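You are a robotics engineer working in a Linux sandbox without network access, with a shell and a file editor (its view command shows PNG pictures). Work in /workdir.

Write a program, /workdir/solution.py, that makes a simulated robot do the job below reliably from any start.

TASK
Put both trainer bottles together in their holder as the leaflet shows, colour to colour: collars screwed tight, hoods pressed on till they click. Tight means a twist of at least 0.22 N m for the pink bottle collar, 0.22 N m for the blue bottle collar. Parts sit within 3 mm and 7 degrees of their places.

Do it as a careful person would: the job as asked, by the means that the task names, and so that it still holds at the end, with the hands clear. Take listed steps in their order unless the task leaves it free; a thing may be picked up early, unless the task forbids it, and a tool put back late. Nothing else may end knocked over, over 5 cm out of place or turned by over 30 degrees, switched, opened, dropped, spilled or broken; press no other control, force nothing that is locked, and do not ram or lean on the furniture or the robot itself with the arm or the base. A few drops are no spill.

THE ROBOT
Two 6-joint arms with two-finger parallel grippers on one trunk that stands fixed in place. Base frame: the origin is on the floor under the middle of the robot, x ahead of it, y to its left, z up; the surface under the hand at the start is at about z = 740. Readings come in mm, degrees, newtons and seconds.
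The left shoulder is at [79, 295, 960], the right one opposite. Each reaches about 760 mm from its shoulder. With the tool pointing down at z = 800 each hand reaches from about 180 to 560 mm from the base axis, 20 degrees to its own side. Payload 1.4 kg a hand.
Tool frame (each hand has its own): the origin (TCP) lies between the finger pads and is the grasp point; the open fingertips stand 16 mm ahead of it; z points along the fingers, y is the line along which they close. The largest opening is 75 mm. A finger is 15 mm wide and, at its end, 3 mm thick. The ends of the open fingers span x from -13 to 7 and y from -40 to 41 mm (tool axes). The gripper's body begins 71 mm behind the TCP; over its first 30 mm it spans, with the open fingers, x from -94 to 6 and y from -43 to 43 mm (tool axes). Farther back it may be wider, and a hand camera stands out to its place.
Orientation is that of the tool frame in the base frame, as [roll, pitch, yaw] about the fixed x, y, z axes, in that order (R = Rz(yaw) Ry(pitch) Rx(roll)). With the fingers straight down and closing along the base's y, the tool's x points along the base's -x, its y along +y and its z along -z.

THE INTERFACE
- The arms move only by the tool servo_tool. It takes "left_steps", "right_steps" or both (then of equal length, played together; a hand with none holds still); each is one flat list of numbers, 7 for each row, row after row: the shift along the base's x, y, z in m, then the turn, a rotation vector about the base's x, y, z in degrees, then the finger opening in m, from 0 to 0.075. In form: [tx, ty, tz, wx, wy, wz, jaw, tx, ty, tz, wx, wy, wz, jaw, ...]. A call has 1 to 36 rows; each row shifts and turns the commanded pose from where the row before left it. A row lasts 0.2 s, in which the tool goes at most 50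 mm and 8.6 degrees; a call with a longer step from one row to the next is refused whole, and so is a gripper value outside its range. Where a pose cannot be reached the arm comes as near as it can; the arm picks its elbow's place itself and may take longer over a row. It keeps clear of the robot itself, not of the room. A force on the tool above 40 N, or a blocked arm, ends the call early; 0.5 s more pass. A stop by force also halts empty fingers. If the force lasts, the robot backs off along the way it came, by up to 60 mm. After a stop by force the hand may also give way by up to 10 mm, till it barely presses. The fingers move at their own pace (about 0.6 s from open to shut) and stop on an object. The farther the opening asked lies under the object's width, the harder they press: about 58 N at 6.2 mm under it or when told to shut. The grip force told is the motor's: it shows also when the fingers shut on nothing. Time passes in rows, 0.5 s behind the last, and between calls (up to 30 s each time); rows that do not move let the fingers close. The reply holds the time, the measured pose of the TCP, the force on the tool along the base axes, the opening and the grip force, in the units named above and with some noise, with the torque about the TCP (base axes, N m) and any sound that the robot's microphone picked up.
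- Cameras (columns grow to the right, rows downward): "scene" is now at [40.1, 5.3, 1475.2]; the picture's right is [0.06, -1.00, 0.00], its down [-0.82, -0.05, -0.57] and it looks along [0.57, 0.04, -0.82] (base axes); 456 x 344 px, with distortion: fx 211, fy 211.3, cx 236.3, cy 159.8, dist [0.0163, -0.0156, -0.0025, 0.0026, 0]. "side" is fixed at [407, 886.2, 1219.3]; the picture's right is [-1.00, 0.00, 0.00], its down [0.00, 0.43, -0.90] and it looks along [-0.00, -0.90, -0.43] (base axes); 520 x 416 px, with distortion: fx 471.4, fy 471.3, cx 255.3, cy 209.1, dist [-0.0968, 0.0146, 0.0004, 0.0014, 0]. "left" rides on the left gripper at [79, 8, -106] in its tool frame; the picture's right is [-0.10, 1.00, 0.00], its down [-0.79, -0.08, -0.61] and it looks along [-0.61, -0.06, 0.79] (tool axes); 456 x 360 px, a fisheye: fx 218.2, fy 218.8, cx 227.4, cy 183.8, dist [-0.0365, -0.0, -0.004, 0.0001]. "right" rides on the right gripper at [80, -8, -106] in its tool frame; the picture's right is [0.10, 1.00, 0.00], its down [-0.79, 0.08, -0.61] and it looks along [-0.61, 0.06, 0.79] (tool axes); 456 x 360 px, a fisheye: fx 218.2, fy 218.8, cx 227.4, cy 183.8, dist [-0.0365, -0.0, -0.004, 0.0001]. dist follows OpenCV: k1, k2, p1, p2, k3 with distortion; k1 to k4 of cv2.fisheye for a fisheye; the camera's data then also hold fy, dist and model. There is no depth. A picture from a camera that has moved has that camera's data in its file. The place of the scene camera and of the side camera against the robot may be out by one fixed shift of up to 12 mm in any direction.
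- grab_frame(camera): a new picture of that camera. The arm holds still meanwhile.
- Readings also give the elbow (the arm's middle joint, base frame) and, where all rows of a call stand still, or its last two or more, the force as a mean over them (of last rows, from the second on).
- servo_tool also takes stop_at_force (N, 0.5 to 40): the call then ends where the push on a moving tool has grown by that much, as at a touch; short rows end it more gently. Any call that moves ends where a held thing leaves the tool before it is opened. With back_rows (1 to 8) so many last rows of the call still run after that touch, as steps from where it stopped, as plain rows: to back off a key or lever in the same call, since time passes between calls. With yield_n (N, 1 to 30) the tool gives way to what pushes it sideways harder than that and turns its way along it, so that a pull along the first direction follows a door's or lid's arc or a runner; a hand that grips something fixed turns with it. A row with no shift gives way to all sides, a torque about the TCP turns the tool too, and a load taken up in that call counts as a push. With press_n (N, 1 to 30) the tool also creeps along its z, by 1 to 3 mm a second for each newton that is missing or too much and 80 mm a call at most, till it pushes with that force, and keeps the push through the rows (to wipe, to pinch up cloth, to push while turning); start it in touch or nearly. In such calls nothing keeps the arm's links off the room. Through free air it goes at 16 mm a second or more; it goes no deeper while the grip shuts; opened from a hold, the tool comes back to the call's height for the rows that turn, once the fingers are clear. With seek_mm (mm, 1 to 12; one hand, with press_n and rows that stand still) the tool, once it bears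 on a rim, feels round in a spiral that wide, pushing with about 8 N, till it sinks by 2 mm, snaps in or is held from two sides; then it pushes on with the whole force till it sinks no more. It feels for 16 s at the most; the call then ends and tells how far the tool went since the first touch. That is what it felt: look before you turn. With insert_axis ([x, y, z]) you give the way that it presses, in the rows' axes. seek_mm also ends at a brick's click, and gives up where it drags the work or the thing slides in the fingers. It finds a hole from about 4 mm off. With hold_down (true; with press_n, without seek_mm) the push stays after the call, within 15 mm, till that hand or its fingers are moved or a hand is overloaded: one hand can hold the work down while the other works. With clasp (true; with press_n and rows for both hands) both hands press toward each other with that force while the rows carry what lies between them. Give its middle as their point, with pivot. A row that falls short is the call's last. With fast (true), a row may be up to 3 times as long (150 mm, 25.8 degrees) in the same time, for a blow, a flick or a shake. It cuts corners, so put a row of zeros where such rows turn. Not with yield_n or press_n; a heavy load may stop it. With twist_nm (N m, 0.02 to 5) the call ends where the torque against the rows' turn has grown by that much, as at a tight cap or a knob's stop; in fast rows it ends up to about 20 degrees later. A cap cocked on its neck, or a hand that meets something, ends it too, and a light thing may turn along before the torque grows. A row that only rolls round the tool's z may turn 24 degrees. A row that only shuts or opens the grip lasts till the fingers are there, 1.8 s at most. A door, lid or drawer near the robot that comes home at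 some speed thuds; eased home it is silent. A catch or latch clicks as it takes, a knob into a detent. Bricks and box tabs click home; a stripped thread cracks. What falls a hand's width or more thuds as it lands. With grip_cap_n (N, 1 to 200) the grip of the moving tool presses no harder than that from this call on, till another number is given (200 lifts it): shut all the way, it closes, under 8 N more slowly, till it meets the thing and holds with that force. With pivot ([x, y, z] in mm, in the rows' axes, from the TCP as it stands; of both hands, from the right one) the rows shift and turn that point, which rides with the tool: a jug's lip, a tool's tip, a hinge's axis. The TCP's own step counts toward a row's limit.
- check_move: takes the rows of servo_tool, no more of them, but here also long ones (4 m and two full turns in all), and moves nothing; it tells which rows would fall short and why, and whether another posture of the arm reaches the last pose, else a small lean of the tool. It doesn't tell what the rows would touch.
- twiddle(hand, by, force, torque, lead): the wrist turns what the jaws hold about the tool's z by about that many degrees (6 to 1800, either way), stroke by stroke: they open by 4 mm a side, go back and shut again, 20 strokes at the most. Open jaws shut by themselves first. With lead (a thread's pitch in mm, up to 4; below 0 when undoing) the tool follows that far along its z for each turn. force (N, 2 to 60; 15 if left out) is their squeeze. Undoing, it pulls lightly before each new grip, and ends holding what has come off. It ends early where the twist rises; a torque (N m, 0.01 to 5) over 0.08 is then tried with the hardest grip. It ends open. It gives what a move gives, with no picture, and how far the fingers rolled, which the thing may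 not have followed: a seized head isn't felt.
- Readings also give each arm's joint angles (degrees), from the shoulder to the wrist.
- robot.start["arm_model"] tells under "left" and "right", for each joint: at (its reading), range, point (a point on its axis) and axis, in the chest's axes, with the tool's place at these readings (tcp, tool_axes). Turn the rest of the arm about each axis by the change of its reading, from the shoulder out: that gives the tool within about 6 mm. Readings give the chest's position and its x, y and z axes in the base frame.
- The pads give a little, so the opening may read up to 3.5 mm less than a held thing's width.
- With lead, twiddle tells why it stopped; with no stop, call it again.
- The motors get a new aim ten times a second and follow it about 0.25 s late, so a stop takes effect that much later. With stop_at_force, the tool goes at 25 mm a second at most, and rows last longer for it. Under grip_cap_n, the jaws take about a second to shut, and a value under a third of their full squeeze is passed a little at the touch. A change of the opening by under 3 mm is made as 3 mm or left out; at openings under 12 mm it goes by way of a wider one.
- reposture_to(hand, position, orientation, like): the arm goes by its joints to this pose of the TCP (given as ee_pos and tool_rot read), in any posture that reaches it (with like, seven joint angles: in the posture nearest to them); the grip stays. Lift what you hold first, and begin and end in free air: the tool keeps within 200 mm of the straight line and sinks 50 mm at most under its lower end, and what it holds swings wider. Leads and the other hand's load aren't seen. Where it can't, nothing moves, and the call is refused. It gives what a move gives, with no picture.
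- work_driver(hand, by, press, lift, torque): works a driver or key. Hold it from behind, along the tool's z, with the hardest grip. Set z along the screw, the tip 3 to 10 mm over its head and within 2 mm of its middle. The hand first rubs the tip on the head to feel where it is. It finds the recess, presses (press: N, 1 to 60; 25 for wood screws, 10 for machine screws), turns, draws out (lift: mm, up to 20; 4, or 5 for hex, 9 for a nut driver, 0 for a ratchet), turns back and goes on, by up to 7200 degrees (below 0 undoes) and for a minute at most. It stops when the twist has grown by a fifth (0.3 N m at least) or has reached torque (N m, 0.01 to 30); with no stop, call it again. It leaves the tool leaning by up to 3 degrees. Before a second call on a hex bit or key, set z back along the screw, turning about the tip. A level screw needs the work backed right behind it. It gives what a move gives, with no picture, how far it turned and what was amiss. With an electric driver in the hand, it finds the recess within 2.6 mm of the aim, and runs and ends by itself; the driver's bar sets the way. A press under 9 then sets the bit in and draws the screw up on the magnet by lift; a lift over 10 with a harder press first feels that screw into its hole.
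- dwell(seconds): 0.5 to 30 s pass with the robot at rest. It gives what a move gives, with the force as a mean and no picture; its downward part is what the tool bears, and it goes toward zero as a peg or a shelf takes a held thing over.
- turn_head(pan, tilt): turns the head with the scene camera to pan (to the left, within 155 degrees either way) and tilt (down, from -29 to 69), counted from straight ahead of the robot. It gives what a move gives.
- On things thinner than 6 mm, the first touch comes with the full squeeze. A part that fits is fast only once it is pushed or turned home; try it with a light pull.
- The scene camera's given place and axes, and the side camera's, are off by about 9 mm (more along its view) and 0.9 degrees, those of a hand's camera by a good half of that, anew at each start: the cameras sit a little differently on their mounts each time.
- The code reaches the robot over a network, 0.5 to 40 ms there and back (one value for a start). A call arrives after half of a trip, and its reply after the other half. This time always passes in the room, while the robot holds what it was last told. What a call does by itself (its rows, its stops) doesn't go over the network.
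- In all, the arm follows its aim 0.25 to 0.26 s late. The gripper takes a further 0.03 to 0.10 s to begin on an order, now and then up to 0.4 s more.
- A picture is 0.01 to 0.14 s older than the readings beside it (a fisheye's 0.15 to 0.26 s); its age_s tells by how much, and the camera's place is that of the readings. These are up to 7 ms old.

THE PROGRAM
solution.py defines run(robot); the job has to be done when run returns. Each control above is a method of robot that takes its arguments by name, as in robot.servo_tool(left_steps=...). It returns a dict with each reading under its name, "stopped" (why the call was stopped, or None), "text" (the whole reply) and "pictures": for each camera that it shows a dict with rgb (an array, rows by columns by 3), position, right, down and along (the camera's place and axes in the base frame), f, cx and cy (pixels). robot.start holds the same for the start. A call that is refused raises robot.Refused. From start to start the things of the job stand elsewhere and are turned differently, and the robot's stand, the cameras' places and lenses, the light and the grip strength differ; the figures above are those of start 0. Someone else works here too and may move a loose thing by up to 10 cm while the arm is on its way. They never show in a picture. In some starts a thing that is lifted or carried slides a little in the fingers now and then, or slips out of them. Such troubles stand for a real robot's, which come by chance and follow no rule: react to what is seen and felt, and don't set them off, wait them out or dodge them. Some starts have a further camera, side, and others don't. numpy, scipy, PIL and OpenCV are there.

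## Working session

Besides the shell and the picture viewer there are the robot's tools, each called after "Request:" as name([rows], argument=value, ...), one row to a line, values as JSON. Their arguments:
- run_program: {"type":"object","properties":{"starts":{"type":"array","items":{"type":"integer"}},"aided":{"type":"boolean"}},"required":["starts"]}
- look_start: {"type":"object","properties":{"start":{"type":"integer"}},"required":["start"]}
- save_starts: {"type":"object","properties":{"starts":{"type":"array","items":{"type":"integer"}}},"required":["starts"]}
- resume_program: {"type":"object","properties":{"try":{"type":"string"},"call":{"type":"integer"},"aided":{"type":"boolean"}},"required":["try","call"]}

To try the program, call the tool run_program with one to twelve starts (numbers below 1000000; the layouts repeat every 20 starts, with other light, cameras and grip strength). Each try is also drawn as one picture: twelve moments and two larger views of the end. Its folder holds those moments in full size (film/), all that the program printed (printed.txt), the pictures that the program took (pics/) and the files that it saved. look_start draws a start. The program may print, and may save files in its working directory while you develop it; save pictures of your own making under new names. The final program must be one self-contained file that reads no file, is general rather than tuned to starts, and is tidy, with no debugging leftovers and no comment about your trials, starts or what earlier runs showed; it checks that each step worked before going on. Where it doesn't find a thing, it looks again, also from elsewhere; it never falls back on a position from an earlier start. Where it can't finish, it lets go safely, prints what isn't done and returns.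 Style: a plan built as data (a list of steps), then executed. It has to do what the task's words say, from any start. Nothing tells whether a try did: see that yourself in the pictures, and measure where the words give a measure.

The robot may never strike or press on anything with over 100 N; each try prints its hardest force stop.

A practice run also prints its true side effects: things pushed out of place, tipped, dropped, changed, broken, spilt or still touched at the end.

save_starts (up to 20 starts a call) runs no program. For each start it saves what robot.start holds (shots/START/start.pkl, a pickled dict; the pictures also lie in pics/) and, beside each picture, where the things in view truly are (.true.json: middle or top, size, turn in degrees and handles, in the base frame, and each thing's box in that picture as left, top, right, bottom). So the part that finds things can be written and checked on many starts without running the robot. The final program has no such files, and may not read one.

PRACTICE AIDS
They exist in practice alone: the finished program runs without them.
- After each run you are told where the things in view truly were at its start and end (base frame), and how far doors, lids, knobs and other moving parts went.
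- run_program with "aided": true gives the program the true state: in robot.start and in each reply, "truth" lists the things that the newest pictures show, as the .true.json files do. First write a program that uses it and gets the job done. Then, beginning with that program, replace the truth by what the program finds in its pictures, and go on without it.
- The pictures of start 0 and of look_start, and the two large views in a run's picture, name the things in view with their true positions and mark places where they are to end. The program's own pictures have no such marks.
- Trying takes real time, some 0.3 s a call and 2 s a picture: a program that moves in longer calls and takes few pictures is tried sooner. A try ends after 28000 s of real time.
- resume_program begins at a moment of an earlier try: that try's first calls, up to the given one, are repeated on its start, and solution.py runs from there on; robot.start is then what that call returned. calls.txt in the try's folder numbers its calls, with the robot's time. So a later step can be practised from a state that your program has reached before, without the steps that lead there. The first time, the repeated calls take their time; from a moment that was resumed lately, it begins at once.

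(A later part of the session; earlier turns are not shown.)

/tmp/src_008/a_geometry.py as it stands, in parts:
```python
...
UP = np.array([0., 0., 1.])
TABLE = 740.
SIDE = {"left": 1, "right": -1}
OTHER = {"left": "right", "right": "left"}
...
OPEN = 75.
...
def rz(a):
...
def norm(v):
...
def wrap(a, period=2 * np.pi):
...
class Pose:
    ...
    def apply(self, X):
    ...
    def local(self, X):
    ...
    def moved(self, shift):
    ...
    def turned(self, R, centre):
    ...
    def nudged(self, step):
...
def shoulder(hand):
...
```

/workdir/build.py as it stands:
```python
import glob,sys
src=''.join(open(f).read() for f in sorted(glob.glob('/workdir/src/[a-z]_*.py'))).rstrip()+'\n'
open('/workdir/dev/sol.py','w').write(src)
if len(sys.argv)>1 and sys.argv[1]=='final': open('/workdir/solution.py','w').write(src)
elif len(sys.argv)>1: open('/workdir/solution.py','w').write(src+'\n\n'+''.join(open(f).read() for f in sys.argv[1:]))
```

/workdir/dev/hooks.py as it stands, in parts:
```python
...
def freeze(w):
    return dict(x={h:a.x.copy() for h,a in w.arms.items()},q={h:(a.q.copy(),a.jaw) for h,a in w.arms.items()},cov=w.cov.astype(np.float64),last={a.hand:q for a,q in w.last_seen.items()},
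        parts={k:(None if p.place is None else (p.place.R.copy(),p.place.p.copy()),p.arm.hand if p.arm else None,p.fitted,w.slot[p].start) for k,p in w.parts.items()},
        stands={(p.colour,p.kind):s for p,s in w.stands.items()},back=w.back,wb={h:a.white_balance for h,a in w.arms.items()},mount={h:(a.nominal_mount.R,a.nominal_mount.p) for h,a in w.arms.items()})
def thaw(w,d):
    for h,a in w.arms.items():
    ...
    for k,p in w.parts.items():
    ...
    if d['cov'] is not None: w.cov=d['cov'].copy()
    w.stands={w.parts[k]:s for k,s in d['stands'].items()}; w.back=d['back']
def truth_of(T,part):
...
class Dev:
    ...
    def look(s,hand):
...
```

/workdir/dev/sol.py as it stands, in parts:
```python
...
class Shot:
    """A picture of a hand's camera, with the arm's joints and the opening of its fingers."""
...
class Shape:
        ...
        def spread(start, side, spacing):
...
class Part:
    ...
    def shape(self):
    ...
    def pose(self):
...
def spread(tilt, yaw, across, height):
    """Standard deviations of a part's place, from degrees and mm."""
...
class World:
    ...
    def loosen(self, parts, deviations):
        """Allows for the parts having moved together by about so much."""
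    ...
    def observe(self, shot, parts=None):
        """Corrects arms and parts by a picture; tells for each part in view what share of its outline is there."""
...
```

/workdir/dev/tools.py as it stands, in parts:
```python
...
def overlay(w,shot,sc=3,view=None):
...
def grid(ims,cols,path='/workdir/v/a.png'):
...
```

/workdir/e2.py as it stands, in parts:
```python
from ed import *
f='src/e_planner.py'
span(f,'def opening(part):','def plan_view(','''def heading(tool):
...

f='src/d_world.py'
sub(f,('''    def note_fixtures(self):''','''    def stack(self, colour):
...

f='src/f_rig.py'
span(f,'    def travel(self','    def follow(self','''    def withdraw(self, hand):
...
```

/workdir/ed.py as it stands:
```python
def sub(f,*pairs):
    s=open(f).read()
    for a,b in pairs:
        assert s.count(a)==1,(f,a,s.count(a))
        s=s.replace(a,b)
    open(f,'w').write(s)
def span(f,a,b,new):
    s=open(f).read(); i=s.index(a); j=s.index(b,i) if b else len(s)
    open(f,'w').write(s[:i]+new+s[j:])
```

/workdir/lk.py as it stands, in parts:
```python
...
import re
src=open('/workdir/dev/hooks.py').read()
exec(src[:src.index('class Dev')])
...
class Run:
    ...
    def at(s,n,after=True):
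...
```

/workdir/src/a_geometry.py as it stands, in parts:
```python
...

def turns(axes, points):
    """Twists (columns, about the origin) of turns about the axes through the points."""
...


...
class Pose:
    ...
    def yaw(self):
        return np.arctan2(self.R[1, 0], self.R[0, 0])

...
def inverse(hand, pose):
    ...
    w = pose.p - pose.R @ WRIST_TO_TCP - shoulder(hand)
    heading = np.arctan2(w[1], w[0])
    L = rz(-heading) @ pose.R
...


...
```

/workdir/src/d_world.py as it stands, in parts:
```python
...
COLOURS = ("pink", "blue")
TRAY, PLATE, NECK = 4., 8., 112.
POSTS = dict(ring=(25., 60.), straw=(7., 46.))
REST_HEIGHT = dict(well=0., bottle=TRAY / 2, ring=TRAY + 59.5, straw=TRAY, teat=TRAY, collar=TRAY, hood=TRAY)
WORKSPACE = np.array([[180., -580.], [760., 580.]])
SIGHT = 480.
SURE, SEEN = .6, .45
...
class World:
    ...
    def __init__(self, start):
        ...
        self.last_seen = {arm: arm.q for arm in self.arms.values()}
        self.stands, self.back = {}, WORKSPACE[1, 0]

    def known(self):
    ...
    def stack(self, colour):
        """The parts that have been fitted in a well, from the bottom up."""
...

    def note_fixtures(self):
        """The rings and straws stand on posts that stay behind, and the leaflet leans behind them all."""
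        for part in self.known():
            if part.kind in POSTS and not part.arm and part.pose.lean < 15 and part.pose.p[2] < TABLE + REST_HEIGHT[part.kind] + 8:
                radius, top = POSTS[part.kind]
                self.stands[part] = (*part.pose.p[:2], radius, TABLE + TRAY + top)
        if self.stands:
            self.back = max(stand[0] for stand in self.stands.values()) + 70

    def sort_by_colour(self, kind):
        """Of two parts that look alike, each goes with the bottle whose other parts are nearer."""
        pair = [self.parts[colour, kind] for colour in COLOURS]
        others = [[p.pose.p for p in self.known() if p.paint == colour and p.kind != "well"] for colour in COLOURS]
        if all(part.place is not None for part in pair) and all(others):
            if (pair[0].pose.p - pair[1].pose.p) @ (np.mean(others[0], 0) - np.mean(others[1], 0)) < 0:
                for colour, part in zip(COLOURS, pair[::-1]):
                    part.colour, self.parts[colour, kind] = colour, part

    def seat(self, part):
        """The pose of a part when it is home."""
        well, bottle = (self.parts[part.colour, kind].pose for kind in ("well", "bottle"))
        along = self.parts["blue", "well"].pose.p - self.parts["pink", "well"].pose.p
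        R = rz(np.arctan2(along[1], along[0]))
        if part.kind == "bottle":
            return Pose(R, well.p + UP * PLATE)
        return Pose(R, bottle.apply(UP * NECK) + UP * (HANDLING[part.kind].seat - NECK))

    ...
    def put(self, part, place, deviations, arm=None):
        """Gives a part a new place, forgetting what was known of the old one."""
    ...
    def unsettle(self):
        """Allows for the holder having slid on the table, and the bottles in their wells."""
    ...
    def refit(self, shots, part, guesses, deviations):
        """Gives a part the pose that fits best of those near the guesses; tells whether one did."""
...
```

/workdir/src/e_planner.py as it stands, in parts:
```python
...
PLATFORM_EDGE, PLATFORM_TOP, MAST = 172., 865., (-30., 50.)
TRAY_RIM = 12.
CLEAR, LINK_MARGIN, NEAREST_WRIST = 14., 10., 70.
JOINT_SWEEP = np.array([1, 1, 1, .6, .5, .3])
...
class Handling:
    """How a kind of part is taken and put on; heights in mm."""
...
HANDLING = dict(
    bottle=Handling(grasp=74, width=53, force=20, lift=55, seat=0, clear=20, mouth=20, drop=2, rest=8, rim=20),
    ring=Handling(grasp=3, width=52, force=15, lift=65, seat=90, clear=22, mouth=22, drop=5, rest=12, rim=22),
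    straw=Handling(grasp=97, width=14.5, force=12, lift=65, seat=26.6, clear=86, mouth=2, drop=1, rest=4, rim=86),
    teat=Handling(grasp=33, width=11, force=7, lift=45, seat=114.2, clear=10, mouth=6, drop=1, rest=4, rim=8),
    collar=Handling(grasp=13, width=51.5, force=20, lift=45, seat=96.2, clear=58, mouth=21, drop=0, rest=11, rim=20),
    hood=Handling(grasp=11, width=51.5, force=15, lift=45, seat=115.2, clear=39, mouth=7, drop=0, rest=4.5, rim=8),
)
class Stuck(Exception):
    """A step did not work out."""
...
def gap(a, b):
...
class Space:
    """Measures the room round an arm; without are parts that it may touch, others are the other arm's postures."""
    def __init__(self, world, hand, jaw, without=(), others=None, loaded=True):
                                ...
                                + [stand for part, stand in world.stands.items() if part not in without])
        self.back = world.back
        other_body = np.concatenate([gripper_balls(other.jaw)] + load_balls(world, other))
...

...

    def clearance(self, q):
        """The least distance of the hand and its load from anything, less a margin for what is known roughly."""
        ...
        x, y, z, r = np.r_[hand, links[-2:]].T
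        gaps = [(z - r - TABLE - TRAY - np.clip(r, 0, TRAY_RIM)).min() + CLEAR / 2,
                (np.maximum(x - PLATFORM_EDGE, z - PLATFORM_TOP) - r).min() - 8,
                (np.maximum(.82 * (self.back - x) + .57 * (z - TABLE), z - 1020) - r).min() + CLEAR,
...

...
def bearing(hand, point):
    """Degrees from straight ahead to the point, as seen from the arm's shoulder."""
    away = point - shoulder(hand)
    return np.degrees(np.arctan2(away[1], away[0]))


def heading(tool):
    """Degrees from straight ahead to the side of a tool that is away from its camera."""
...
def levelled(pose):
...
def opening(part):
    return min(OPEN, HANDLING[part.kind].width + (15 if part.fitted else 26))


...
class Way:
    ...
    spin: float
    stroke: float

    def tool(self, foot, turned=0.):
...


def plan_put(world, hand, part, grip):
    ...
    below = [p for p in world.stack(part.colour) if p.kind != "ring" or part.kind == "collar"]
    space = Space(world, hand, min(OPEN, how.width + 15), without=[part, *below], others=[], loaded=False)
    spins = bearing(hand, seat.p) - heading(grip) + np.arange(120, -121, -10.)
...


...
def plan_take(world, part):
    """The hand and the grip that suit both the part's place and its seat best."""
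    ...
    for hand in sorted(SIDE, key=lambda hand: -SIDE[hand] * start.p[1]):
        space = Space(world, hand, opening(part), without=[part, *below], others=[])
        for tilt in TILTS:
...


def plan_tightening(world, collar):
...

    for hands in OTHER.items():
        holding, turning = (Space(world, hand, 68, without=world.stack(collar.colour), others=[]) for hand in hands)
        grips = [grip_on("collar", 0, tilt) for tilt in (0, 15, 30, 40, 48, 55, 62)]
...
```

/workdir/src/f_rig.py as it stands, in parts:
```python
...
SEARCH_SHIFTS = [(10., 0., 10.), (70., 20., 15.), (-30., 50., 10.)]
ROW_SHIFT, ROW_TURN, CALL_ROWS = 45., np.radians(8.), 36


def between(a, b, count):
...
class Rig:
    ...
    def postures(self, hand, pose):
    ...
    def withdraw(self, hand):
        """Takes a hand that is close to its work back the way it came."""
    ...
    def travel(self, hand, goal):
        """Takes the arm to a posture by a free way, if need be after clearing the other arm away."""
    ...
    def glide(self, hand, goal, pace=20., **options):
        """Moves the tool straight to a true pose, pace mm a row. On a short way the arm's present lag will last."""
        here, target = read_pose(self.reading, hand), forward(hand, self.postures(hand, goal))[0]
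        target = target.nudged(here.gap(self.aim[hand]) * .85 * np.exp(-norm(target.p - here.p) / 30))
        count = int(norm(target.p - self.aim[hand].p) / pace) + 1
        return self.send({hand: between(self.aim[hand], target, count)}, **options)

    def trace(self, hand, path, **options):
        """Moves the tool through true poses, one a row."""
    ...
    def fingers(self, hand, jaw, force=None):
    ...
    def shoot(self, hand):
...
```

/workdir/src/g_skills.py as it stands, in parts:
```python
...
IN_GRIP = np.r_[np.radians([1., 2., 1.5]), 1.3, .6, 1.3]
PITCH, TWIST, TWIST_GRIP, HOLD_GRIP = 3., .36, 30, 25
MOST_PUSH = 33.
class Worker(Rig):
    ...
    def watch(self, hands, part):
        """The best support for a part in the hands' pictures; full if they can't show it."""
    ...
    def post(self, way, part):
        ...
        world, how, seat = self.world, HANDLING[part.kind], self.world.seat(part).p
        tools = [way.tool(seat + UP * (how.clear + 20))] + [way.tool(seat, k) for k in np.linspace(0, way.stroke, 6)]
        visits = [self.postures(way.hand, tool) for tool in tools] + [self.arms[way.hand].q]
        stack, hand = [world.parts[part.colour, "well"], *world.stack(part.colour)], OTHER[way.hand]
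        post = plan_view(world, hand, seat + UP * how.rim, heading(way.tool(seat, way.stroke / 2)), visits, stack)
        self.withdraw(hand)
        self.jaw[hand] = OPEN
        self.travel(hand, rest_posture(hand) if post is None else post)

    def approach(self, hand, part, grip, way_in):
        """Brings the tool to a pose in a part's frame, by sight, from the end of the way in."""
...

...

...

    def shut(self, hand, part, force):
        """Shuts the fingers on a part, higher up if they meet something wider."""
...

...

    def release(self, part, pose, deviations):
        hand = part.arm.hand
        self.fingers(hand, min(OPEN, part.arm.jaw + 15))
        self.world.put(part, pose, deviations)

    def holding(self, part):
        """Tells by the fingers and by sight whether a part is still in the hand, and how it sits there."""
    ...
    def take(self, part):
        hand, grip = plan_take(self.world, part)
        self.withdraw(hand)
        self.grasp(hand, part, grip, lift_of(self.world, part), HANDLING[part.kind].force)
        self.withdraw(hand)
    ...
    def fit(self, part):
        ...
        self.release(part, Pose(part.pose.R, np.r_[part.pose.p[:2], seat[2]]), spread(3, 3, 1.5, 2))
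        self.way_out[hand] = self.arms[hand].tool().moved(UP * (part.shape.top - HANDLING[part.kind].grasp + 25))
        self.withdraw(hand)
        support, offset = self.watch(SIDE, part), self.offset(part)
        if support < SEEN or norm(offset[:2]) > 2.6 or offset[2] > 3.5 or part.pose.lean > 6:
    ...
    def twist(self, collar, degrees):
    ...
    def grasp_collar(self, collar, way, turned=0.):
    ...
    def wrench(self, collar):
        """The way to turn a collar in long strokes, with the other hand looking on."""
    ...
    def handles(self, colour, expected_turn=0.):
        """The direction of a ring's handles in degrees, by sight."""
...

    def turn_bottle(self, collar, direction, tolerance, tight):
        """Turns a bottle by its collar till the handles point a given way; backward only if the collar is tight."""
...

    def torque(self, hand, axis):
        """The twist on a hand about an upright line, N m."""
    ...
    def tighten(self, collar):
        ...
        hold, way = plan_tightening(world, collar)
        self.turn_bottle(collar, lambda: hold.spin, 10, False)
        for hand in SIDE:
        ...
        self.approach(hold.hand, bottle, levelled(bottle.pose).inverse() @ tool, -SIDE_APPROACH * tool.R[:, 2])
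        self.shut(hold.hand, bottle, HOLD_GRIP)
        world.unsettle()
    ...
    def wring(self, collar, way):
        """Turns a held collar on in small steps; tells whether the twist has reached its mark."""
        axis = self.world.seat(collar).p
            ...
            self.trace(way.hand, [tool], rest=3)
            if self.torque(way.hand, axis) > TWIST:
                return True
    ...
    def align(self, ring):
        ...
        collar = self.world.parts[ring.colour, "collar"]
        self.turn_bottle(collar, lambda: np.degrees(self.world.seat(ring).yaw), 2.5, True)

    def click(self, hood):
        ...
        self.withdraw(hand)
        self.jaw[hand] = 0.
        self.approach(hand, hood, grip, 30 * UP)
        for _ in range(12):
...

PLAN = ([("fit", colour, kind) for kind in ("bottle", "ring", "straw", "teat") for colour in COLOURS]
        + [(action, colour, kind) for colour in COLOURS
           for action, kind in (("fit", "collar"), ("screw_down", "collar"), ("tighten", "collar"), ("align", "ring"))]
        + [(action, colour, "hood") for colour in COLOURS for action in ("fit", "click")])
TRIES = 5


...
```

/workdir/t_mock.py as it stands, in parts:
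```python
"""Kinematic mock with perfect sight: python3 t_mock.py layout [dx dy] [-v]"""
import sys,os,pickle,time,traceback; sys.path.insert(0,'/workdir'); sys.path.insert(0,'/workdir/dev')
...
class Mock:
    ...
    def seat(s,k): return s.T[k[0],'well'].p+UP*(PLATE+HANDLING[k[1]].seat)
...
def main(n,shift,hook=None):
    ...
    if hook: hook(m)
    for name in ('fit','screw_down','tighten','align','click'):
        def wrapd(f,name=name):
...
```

View /workdir/v/a.png

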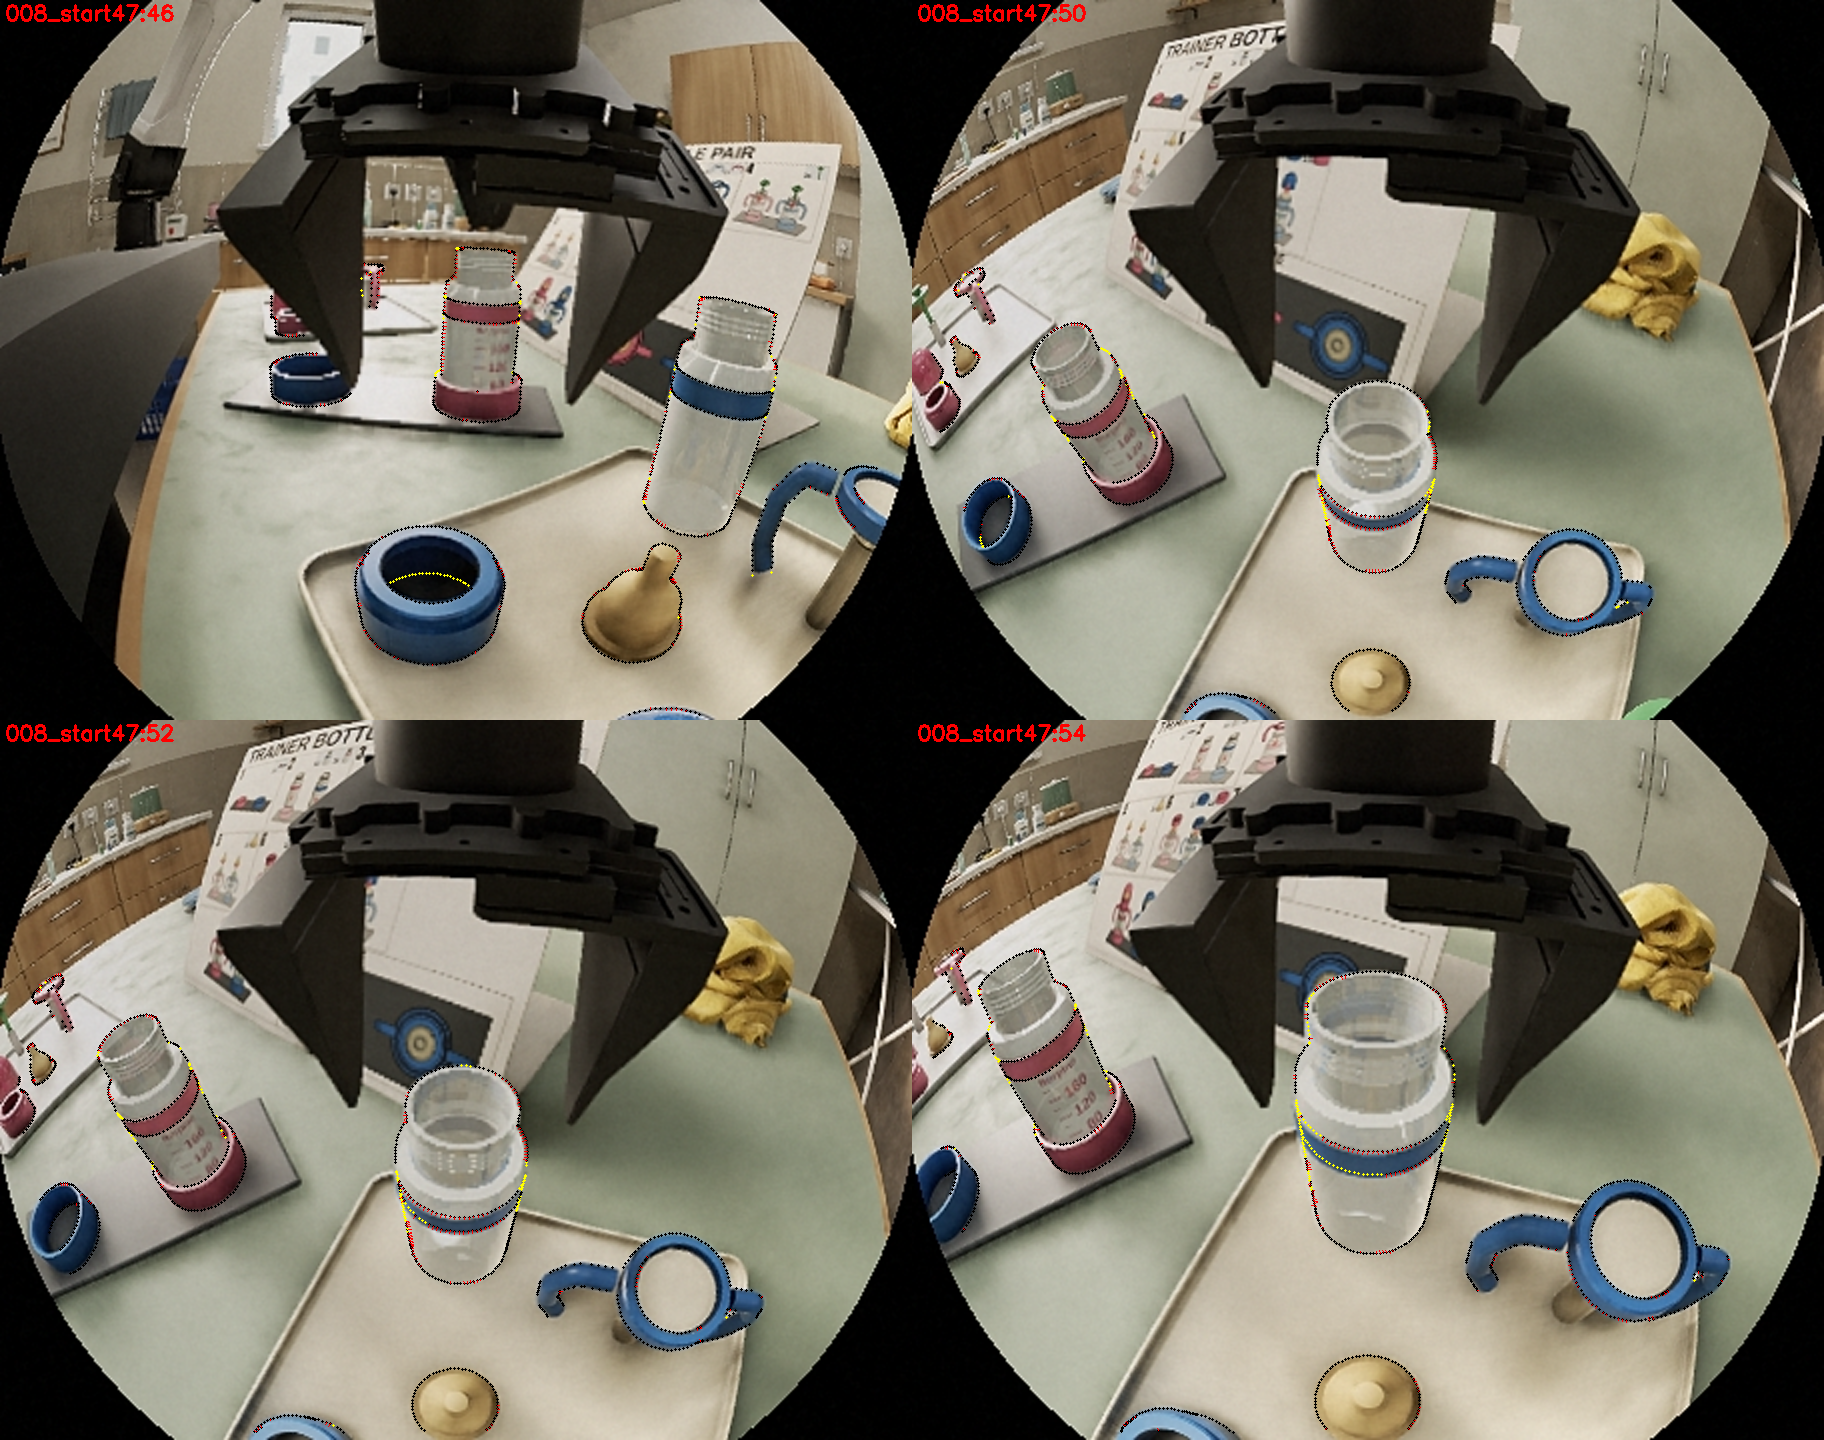

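```bash
cd /workdir; cat > /tmp/d.py <<'E'
import sys; sys.path.insert(0,'/workdir')
from lk import *
r=Run('/workdir/runs/008_start47')
for dev in (spread(0,0,0,0),spread(0,2,2,0),spread(1,2,2,1)):
    w,s=r.at(50,False); b=w.parts['blue','bottle']; print('before',b.pose.p,b.pose.lean,np.sqrt(np.diag(w.cov)[w.slot[b]])*[57,57,57,1,1,1])
    w.loosen([b],dev); ims=[]
    for n in (50,52,54):
        w2,s2=r.at(n,False); a=w.arms['right']; a.q,a.jaw=w2.arms['right'].q,w2.arms['right'].jaw; s=Shot(a,s2.rgb,a.q,a.jaw); sup=w.observe(s); print(n,round(sup[b],2),b.pose.p-w.parts['blue','teat'].pose.p,round(b.pose.lean,1)); ims.append(overlay(w,s,4)[300:1250,650:1250])
print(np.array([418-333,-175+215,0]))
grid(ims,3)
E
python3 /tmp/d.py
```

```text
before [ 413.2 -176.   743.7] 0.4634015483557256 [0.3 0.3 8.  2.7 2.4 0.4]
50 0.57 [85.7 38.3 -0.5] 0.4
52 0.41 [86.  38.3 -0.5] 0.4
54 0.3 [86.1 38.3 -0.6] 0.4
before [ 413.2 -176.   743.7] 0.4634015483557256 [0.3 0.3 8.  2.7 2.4 0.4]
50 0.43 [85.9 38.2 -0.5] 0.4
52 0.38 [86.1 38.3 -0.5] 0.4
54 0.29 [86.2 38.3 -0.6] 0.4
before [ 413.2 -176.   743.7] 0.4634015483557256 [0.3 0.3 8.  2.7 2.4 0.4]
50 0.7 [85.8 38.3 -0. ] 0.4
52 0.71 [85.9 38.3  0.1] 0.5
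54 0.61 [86.  38.4  0.2] 0.6
[85 40  0]
```

View /workdir/v/a.png

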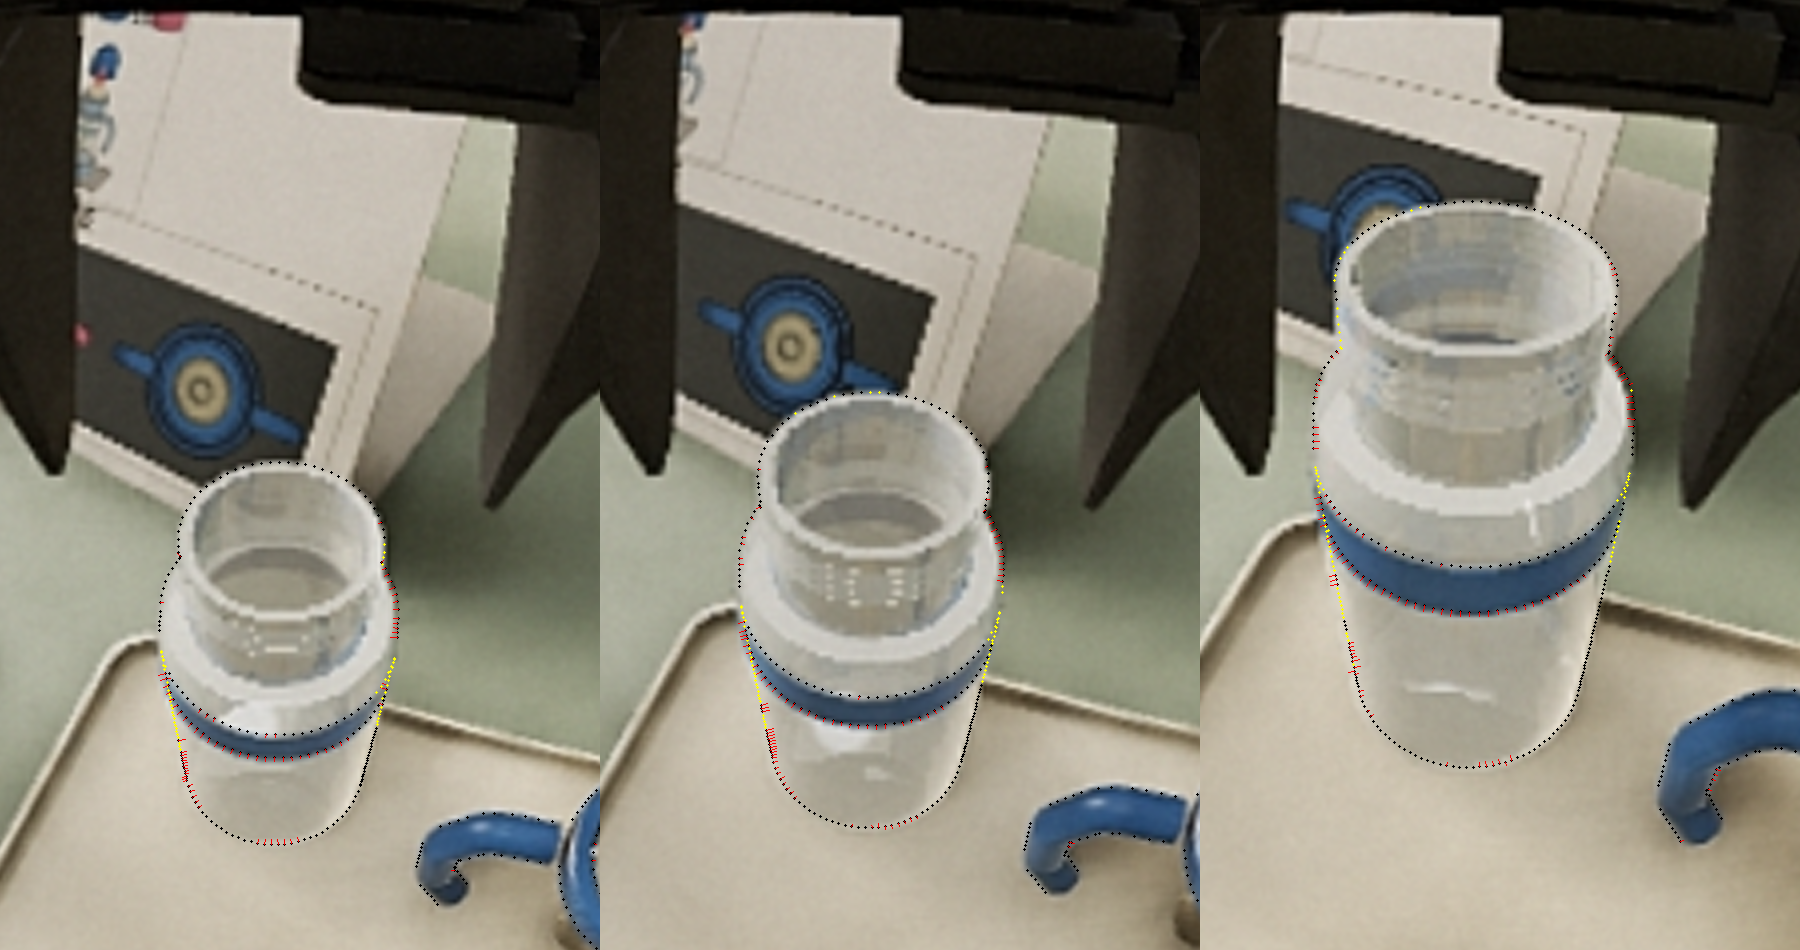

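```bash
cd /workdir; python3 t_moved.py 006 007 008 2>&1 | cut -c1-400; cat runs/008_start56/printed.txt | head -5; cat runs/008_start50/calls.txt | head -8
```

```text
s/006_start1 263 []
/006_start10 104 []
/006_start15 66 []
s/006_start2 18 []
s/006_start4 67 []
/007_start20 18 []
/007_start23 18 []
/007_start25 18 []
/007_start26 18 []
/007_start27 18 []
/007_start28 18 []
/007_start31 18 []
/007_start32 18 []
/007_start33 18 []
/007_start36 18 []
/007_start37 18 []
/007_start38 18 []
/008_start42 262 []
/008_start44 655 []
/008_start47 54 []
/008_start50 147 ['twin bottle holder [394.  50. 754.]->[330.  84. 754.] yaw -94.0->-92.0 calls 19..20 t=31.3']
/008_start53 56 []
/008_start56 462 []
1 2.6 s servo_tool
2 2.6 s grab_frame
3 2.6 s grab_frame
4 5.6 s servo_tool
5 5.6 s grab_frame
6 5.6 s grab_frame
7 8.2 s servo_tool
8 8.2 s grab_frame
```

```bash
cd /workdir; python3 - <<'E'
from ed import *
sub('src/d_world.py',
("""POSTS = dict(ring=(25., 60.), straw=(7., 46.))
""","""POSTS = dict(ring=(25., 60.), straw=(7., 46.))
POSTS_ON_TRAY, TRAY_HALF, TRAY_RIM = np.array([[45., 55., 0.], [88., -25., 0.]]), np.array([118., 108.]), 12.
"""),
("self.stands, self.back = {}, WORKSPACE[1, 0]","self.stands, self.trays, self.back = {}, {}, WORKSPACE[1, 0]"))
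span('src/d_world.py','    def note_fixtures','    def sort_by_colour','''    def note_fixtures(self):
        """Rings and straws stand on posts, which tell where their trays are; the leaflet leans behind them all."""
        for colour in COLOURS:
            loose = [p for p in self.known() if p.colour == colour and not p.arm and not p.fitted and p.pose.lean < 15]
            posted = [p for p in loose if p.kind in POSTS and abs(p.pose.p[2] - TABLE - REST_HEIGHT[p.kind]) < 8]
            self.stands.update({p: (*p.pose.p[:2], POSTS[p.kind][0], TABLE + TRAY + POSTS[p.kind][1]) for p in posted})
            small = [p.pose.p for p in loose if p.kind in ("teat", "collar", "hood")]
            if len(posted) == 2 and small:
                ring, straw = (np.r_[p.pose.p[:2], TABLE + TRAY] for p in posted)
                trays = []
                for a, b in (POSTS_ON_TRAY, POSTS_ON_TRAY * [-1, 1, 1]):
                    R = rz(azimuth(straw - ring) - azimuth(b - a))
                    trays.append(Pose(R, ring - R @ a))
                self.trays[colour] = min(trays, key=lambda tray: norm(tray.p - np.mean(small, 0)))
        if self.stands:
            self.back = max(stand[0] for stand in self.stands.values()) + 70

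''')
sub('src/d_world.py',
("""        along = self.parts["blue", "well"].pose.p - self.parts["pink", "well"].pose.p
        R = rz(np.arctan2(along[1], along[0]))
""","""        R = rz(azimuth(self.parts["blue", "well"].pose.p - self.parts["pink", "well"].pose.p))
"""),
("""        well, bottle = (self.parts[part.colour, kind].pose for kind in ("well", "bottle"))
""",""),
("return Pose(R, well.p + UP * PLATE)","return Pose(R, self.parts[part.colour, \"well\"].pose.p + UP * PLATE)"),
("        return Pose(R, bottle.apply(UP * NECK) + UP * (HANDLING[part.kind].seat - NECK))","""        mouth = self.parts[part.colour, "bottle"].pose.apply(UP * NECK)
        return Pose(R, mouth + UP * (HANDLING[part.kind].seat - NECK))"""))
sub('src/a_geometry.py',
("def turns(axes, points):","def azimuth(v):\n    return np.arctan2(v[1], v[0])\n\n\ndef turns(axes, points):"),
("heading = np.arctan2(w[1], w[0])","heading = azimuth(w)"),
("return np.arctan2(self.R[1, 0], self.R[0, 0])","return azimuth(self.R[:, 0])"))
sub('src/e_planner.py',
("TRAY_RIM = 12.\n",""),
("hood=Handling(grasp=11,","hood=Handling(grasp=14,"),
("self.back = world.back","self.trays, self.back = list(world.trays.values()), world.back"),
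("""    def clearance(self, q):""","""    def to_rims(self, balls):
        on_trays = np.array([tray.local(balls[:, :3]) for tray in self.trays]).reshape(-1, len(balls), 3)
        aside, above = abs((abs(on_trays[..., :2]) - TRAY_HALF).max(2)) - 2, on_trays[..., 2] - TRAY_RIM
        return (np.hypot(np.maximum(aside, 0), np.maximum(above, 0)) - balls[:, 3]).min(initial=np.inf)

    def clearance(self, q):"""),
("""        gaps = [(z - r - TABLE - TRAY - np.clip(r, 0, TRAY_RIM)).min() + CLEAR / 2,
""","""        gaps = [min((z - r - TABLE - TRAY - np.clip(r, 0, TRAY_RIM)).min(), self.to_rims(hand)) + CLEAR / 2,
"""),
("""    away = point - shoulder(hand)
    return np.degrees(np.arctan2(away[1], away[0]))""","    return np.degrees(azimuth(point - shoulder(hand)))"),
("return min(OPEN, HANDLING[part.kind].width + (15 if part.fitted else 26))","return HANDLING[part.kind].width + 17"),
("space = Space(world, hand, min(OPEN, how.width + 15), without","space = Space(world, hand, opening(part), without"),
("(Space(world, hand, 68, without=world.stack(collar.colour), others=[]) for hand in hands)","(Space(world, hand, opening(collar), world.stack(collar.colour), []) for hand in hands)"))
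sub('src/f_rig.py',
("""        target = target.nudged(here.gap(self.aim[hand]) * .85 * np.exp(-norm(target.p - here.p) / 30))
""","""        lag = np.clip(here.gap(self.aim[hand]), -MOST_LAG, MOST_LAG)
        target = target.nudged(lag * .85 * np.exp(-norm(target.p - here.p) / 30))
"""),
("ROW_SHIFT, ROW_TURN, CALL_ROWS = 45., np.radians(8.), 36\n","ROW_SHIFT, ROW_TURN, CALL_ROWS = 45., np.radians(8.), 36\nMOST_LAG = np.repeat([np.radians(2), 3.5], 3)\n"))
span('src/g_skills.py','    def approach','    def shut','''    def still_there(self, hand, part):
        """Tells whether the hand's camera shows a standing part at its place, or a little beside it."""
        self.world.loosen([part], spread(1, 2, 2, 1) * (not part.fitted))
        return (self.watch([hand], part) > SEEN
                or self.world.refit([self.shoot(hand)], part, [levelled(part.pose)], spread(1, 8, 6, 2)))

    def approach(self, hand, part, grip, way_in):
        """Brings the tool to a pose in a part's frame by sight, along the way in, or round the part if it is at it."""
        arm, blocked = self.arms[hand], None

        def goal(share):
            return (levelled(part.pose) @ grip).moved(share * way_in)

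        start, end = (wrap(heading(tool) - bearing(hand, part.pose.p), 360) for tool in (arm.tool(), goal(0)))
        angles = np.radians(np.linspace(0, end - start, int(abs(end - start) / 7.7) + 2)[1:])
        swung = [arm.tool().turned(rz(angle), part.pose.p) for angle in angles]
        if hand in self.way_out and norm(swung[-1].gap(goal(0)) * np.repeat([80, 1], 3)) < 8:
            self.trace(hand, swung)
        else:
            self.travel(hand, self.postures(hand, goal(1)))
            if not self.still_there(hand, part):
                raise Stuck(f"the {part} is not where it was")
            self.way_out[hand] = goal(1)
            self.glide(hand, goal(.5))
            if not self.still_there(hand, part):
                raise Stuck(f"the {part} is not where it was")
            blocked = self.glide(hand, goal(0), pace=10, stop_at_force=10)
        self.way_out[hand] = goal(1)
        self.look(hand)
        for _ in range(3):
            if not blocked and norm((arm.tool().p - goal(0).p) * [1, 1, 1.3]) > 1.3:
                blocked = self.glide(hand, goal(0), stop_at_force=8)
        if norm(arm.tool().p - goal(0).p) > 7:
            raise Stuck(f"the {hand} hand does not get to the {part}")

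''')
sub('src/g_skills.py',
("PITCH, TWIST, TWIST_GRIP, HOLD_GRIP = 3., .36, 30, 25","PITCH, TWIST, TWIST_GRIP = 3., .44, 36"),
("self.shut(hold.hand, bottle, HOLD_GRIP)","self.shut(hold.hand, bottle, TWIST_GRIP)"),
("""    def release(self, part, pose, deviations):
        hand = part.arm.hand
        self.fingers(hand, min(OPEN, part.arm.jaw + 15))
        self.world.put(part, pose, deviations)
""","""    def release(self, part, pose, deviations):
        hand = part.arm.hand
        self.fingers(hand, opening(part))
        self.world.put(part, pose, deviations)
        self.way_out[hand] = self.arms[hand].tool().moved(UP * (part.shape.top - HANDLING[part.kind].grasp + 30))
"""),
("""        self.way_out[hand] = self.arms[hand].tool().moved(UP * (part.shape.top - HANDLING[part.kind].grasp + 25))
        self.withdraw(hand)
        support""","""        self.withdraw(hand)
        support"""),
("""        hand, grip = plan_take(self.world, part)
        self.withdraw(hand)
""","""        hand, grip = plan_take(self.world, part)
        self.withdraw(hand)
"""),
("""            if self.torque(way.hand, axis) > TWIST:""","""            if min(self.torque(way.hand, axis), -self.torque(OTHER[way.hand], axis)) > TWIST:"""),
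("tells whether the twist has reached its mark.","tells whether both hands feel the full twist."),
("""        self.jaw[hand] = 0.
""","""        self.fingers(hand, 0, 200)
"""),
("self.turn_bottle(collar, lambda: hold.spin, 10, False)","self.turn_bottle(collar, hold.spin, 10)"),
("""        self.turn_bottle(collar, lambda: np.degrees(self.world.seat(ring).yaw), 2.5, True)
""","""        self.turn_bottle(collar, np.degrees(self.world.seat(ring).yaw), 2.5)

    def check(self, hood):
        \"\"\"Step: makes sure that a finished bottle still wears its hood and has its handles along the holder.\"\"\"
        collar = self.world.parts[hood.colour, "collar"]
        self.wrench(collar)
        self.world.unsettle()
        if self.watch(SIDE, hood) < SEEN:
            raise Stuck(f"the {hood} is not on its bottle")
        self.turn_bottle(collar, np.degrees(self.world.seat(hood).yaw), 4)
"""))
span('src/g_skills.py','    def turn_bottle','    def torque','''    def turn_bottle(self, collar, direction, tolerance):
        """Turns a bottle by its collar, always the tightening way, till the handles point in a direction (degrees)."""
        way, turn = None, 0.
        for _ in range(12):
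            error = (self.handles(collar.colour, turn) - direction + tolerance) % 180 - tolerance
            if error < tolerance:
                return
            way = way or self.wrench(collar)
            turn = min(error, way.stroke)
            self.grasp_collar(collar, way, (way.stroke - turn) / 2)
            self.twist(collar, turn)
        raise Stuck(f"the {collar.colour} bottle does not turn as it should")

''')
span('src/g_skills.py','PLAN = (','TRIES','''PLAN = ([("fit", colour, kind) for kind in ("bottle", "ring", "straw", "teat") for colour in COLOURS]
        + [(action, colour, "collar") for colour in COLOURS for action in ("fit", "screw_down", "tighten")]
        + [("align", colour, "ring") for colour in COLOURS]
        + [(action, colour, "hood") for colour in COLOURS for action in ("fit", "click")]
        + [("check", colour, "hood") for colour in COLOURS])
''')
sub('t_mock.py',("'align','click')","'align','click','check')"))
sub('dev/hooks.py',("back=w.back,wb=","back=w.back,trays={c:(t.R,t.p) for c,t in w.trays.items()},wb="),("w.back=d['back']","w.back=d['back']; w.trays={c:Pose(*t) for c,t in d.get('trays',{}).items()}"))
E
python3 build.py; cat > t_all.sh <<'E'
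cd /workdir; rm -rf /tmp/mock; mkdir -p /tmp/mock; export OMP_NUM_THREADS=1 OPENBLAS_NUM_THREADS=1
(seq 0 19 | xargs -P2 -I{} sh -c 'python3 t_mock.py {} > /tmp/mock/{}.txt 2>&1'); for i in $(seq 0 19); do sed 's/np.float64//g;s/array//g' /tmp/mock/$i.txt | grep -v "^Both" | tail -6 | tr '\n' ' ' | cut -c1-400; echo; done
E
sh t_all.sh
```

```text
== layout 0 [0, 0] [([472., 134.]), ([490.,   6.])]    t 638 calls 576 pics 282 cpu 19 on 12 snap 2 {'pink': (0.48), 'blue': (0.48)} ring err [(-0.0), (2.0)] gap ((12.8), 143) 

== layout 1 [0, 0] [([388., 121.]), ([484.,  35.])]    t 673 calls 602 pics 292 cpu 22 on 12 snap 2 {'pink': (0.48), 'blue': (0.48)} ring err [(-0.0), (-0.0)] gap ((15.2), 68) 

== layout 2 [0, 0] [([548., -57.]), ([520.,  71.])]    t 677 calls 600 pics 292 cpu 20 on 12 snap 2 {'pink': (0.48), 'blue': (0.48)} ring err [(-0.0), (-0.0)] gap ((14.5), 526) 

== layout 3 [0, 0] [([358.,  92.]), ([470.,  27.])]    t 680 calls 612 pics 296 cpu 21 on 12 snap 2 {'pink': (0.48), 'blue': (0.48)} ring err [(0.0), (-0.0)] gap ((14.1), 226) 

== layout 4 [0, 0] [([235.,  41.]), ([365.,  45.])]    t 659 calls 572 pics 281 cpu 30 on 12 snap 2 {'pink': (0.48), 'blue': (0.48)} ring err [(0.0), (0.0)] gap ((12.3), 173) 

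== layout 5 [0, 0] [([457., -38.]), ([ 513., -154.])]    t 680 calls 608 pics 295 cpu 20 on 12 snap 2 {'pink': (0.48), 'blue': (0.48)} ring err [(-0.0), (-0.0)] gap ((14.9), 143) 

== layout 6 [0, 0] [([496.,  59.]), ([366.,  45.])]    t 632 calls 573 pics 281 cpu 21 on 12 snap 2 {'pink': (0.48), 'blue': (0.48)} ring err [(-0.0), (0.0)] gap ((6.0), 174) 

== layout 7 [0, 0] [([377.,  -6.]), ([263.,  58.])]    t 676 calls 580 pics 283 cpu 37 on 12 snap 2 {'pink': (0.48), 'blue': (0.48)} ring err [(0.0), (0.0)] gap ((14.2), 145) 

== layout 8 [0, 0] [([509., -60.]), ([389., -12.])]    t 664 calls 598 pics 290 cpu 23 on 12 snap 2 {'pink': (0.48), 'blue': (0.48)} ring err [(-0.0), (0.0)] gap ((16.5), 173) 

tighten blue collar: no room for both hands at the blue collar tighten blue collar: no room for both hands at the blue collar tighten blue collar: no room for both hands at the blue collar tighten blue collar: no room for both hands at the blue collar Not done: tighten blue collar, align pink ring, align blue ring, fit pink hood, click pink hood, fit blue hood, click blue hood, check pink hood, ch

== layout 10 [0, 0] [([399., 114.]), ([389., -16.])]    t 649 calls 580 pics 284 cpu 22 on 12 snap 2 {'pink': (0.48), 'blue': (0.48)} ring err [(0.0), (0.0)] gap ((17.1), 174) 

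== layout 11 [0, 0] [([ 339., -110.]), ([435., -24.])]    t 671 calls 592 pics 289 cpu 22 on 12 snap 2 {'pink': (0.48), 'blue': (0.48)} ring err [(0.0), (-0.0)] gap ((12.7), 143) 

== layout 12 [0, 0] [([512.,  56.]), ([390., 100.])]    t 657 calls 593 pics 289 cpu 20 on 12 snap 2 {'pink': (0.48), 'blue': (0.48)} ring err [(-0.0), (0.0)] gap ((10.3), 174) 

== layout 13 [0, 0] [([414.,  97.]), ([286., 121.])]    t 685 calls 585 pics 284 cpu 32 on 12 snap 2 {'pink': (0.48), 'blue': (0.48)} ring err [(0.0), (0.0)] gap ((16.0), 145) 

== layout 14 [0, 0] [([306.,  -8.]), ([430.,  30.])]    t 686 calls 596 pics 289 cpu 27 on 12 snap 2 {'pink': (0.48), 'blue': (0.48)} ring err [(0.0), (-0.0)] gap ((7.5), 314) 

== layout 15 [0, 0] [([468.,   5.]), ([338.,  -5.])]    t 651 calls 586 pics 286 cpu 25 on 12 snap 2 {'pink': (0.48), 'blue': (0.48)} ring err [(-0.0), (0.0)] gap ((12.7), 174) 

== layout 16 [0, 0] [([419.,  61.]), ([549.,  67.])]    t 695 calls 645 pics 308 cpu 20 on 12 snap 2 {'pink': (0.48), 'blue': (0.48)} ring err [(0.0), (-0.0)] gap ((13.5), 143) 

== layout 17 [0, 0] [([278.,  22.]), ([376., -64.])]    t 646 calls 569 pics 281 cpu 26 on 12 snap 2 {'pink': (0.48), 'blue': (0.48)} ring err [(0.0), (0.0)] gap ((5.8), 173) 

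== layout 18 [0, 0] [([ 487., -128.]), ([471.,   2.])]    t 694 calls 609 pics 293 cpu 23 on 12 snap 2 {'pink': (0.48), 'blue': (0.48)} ring err [(-0.0), (-0.0)] gap ((10.5), 316) 

== layout 19 [0, 0] [([276., 124.]), ([350.,  18.])]    t 643 calls 564 pics 278 cpu 24 on 12 snap 2 {'pink': (0.48), 'blue': (0.48)} ring err [(0.0), (-0.0)] gap ((12.3), 462) 
```

```bash
cd /workdir; python3 - <<'E'
from ed import *
sub('src/g_skills.py',
("""        tools = [way.tool(seat + UP * (how.clear + 20))] + [way.tool(seat, k) for k in np.linspace(0, way.stroke, 6)]
""","""        tools = [way.tool(seat + UP * rise) for rise in np.linspace(0, how.clear + 20, 6)]
        tools += [way.tool(seat + UP * rise, turned) for turned in range(way.stroke, 0, -20) for rise in (0, 40)]
"""))
span('src/g_skills.py','PLAN = (','TRIES','''PLAN = ([("fit", colour, kind) for kind in ("bottle", "ring", "straw", "teat") for colour in COLOURS]
        + [(action, colour, kind) for colour in COLOURS
           for action, kind in (("fit", "collar"), ("screw_down", "collar"), ("tighten", "collar"), ("align", "ring"))]
        + [(action, colour, "hood") for colour in COLOURS for action in ("fit", "click")]
        + [("check", colour, "hood") for colour in COLOURS])
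''')
sub('src/e_planner.py',("    stroke: float\n","    stroke: int\n"))
E
python3 build.py; sh t_all.sh | grep -v '^$' | cut -c1-220
```

```text
== layout 0 [0, 0] [([472., 134.]), ([490.,   6.])]    t 634 calls 575 pics 282 cpu 20 on 12 snap 2 {'pink': (0.48), 'blue': (0.48)} ring err [(-0.0), (2.0)] gap ((16.1), 173) 
== layout 1 [0, 0] [([388., 121.]), ([484.,  35.])]    t 671 calls 603 pics 292 cpu 22 on 12 snap 2 {'pink': (0.48), 'blue': (0.48)} ring err [(-0.0), (-0.0)] gap ((15.2), 68) 
== layout 2 [0, 0] [([548., -57.]), ([520.,  71.])]    t 684 calls 600 pics 292 cpu 20 on 12 snap 2 {'pink': (0.48), 'blue': (0.48)} ring err [(-0.0), (-0.0)] gap ((16.8), 335) 
== layout 3 [0, 0] [([358.,  92.]), ([470.,  27.])]    t 672 calls 612 pics 296 cpu 21 on 12 snap 2 {'pink': (0.48), 'blue': (0.48)} ring err [(0.0), (-0.0)] gap ((15.5), 173) 
== layout 4 [0, 0] [([235.,  41.]), ([365.,  45.])]    t 656 calls 572 pics 281 cpu 30 on 12 snap 2 {'pink': (0.48), 'blue': (0.48)} ring err [(0.0), (0.0)] gap ((14.3), 198) 
== layout 5 [0, 0] [([457., -38.]), ([ 513., -154.])]    t 678 calls 608 pics 295 cpu 20 on 12 snap 2 {'pink': (0.48), 'blue': (0.48)} ring err [(-0.0), (-0.0)] gap ((14.9), 143) 
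== layout 6 [0, 0] [([496.,  59.]), ([366.,  45.])]    t 633 calls 573 pics 281 cpu 20 on 12 snap 2 {'pink': (0.48), 'blue': (0.48)} ring err [(-0.0), (0.0)] gap ((14.3), 144) 
== layout 7 [0, 0] [([377.,  -6.]), ([263.,  58.])]    t 679 calls 580 pics 283 cpu 35 on 12 snap 2 {'pink': (0.48), 'blue': (0.48)} ring err [(0.0), (0.0)] gap ((18.0), 175) 
== layout 8 [0, 0] [([509., -60.]), ([389., -12.])]    t 663 calls 598 pics 290 cpu 22 on 12 snap 2 {'pink': (0.48), 'blue': (0.48)} ring err [(-0.0), (0.0)] gap ((17.5), 226) 
== layout 9 [0, 0] [([437.,  85.]), ([539., 165.])]    t 658 calls 588 pics 287 cpu 21 on 12 snap 2 {'pink': (0.48), 'blue': (0.48)} ring err [(0.0), (-0.0)] gap ((15.4), 68) 
== layout 10 [0, 0] [([399., 114.]), ([389., -16.])]    t 642 calls 580 pics 284 cpu 21 on 12 snap 2 {'pink': (0.48), 'blue': (0.48)} ring err [(0.0), (0.0)] gap ((17.2), 227) 
== layout 11 [0, 0] [([ 339., -110.]), ([435., -24.])]    t 671 calls 592 pics 289 cpu 21 on 12 snap 2 {'pink': (0.48), 'blue': (0.48)} ring err [(0.0), (-0.0)] gap ((20.1), 327) 
== layout 12 [0, 0] [([512.,  56.]), ([390., 100.])]    t 655 calls 593 pics 289 cpu 21 on 12 snap 2 {'pink': (0.48), 'blue': (0.48)} ring err [(-0.0), (0.0)] gap ((14.6), 144) 
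== layout 13 [0, 0] [([414.,  97.]), ([286., 121.])]    t 688 calls 585 pics 284 cpu 35 on 12 snap 2 {'pink': (0.48), 'blue': (0.48)} ring err [(0.0), (0.0)] gap ((16.1), 175) 
== layout 14 [0, 0] [([306.,  -8.]), ([430.,  30.])]    t 682 calls 595 pics 289 cpu 28 on 12 snap 2 {'pink': (0.48), 'blue': (0.48)} ring err [(0.0), (-0.0)] gap ((13.6), 174) 
== layout 15 [0, 0] [([468.,   5.]), ([338.,  -5.])]    t 653 calls 585 pics 286 cpu 29 on 12 snap 2 {'pink': (0.48), 'blue': (0.48)} ring err [(-0.0), (0.0)] gap ((16.9), 144) 
== layout 16 [0, 0] [([419.,  61.]), ([549.,  67.])]    t 685 calls 629 pics 302 cpu 25 on 12 snap 2 {'pink': (0.48), 'blue': (0.48)} ring err [(0.0), (-0.0)] gap ((16.2), 599) 
== layout 17 [0, 0] [([278.,  22.]), ([376., -64.])]    t 652 calls 570 pics 281 cpu 33 on 12 snap 2 {'pink': (0.48), 'blue': (0.48)} ring err [(0.0), (0.0)] gap ((15.6), 69) 
== layout 18 [0, 0] [([ 487., -128.]), ([471.,   2.])]    t 690 calls 609 pics 293 cpu 27 on 12 snap 2 {'pink': (0.48), 'blue': (0.48)} ring err [(-0.0), (-0.0)] gap ((10.5), 316) 
== layout 19 [0, 0] [([276., 124.]), ([350.,  18.])]    t 644 calls 572 pics 281 cpu 31 on 12 snap 2 {'pink': (0.48), 'blue': (0.48)} ring err [(0.0), (0.0)] gap ((16.7), 498) 
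```

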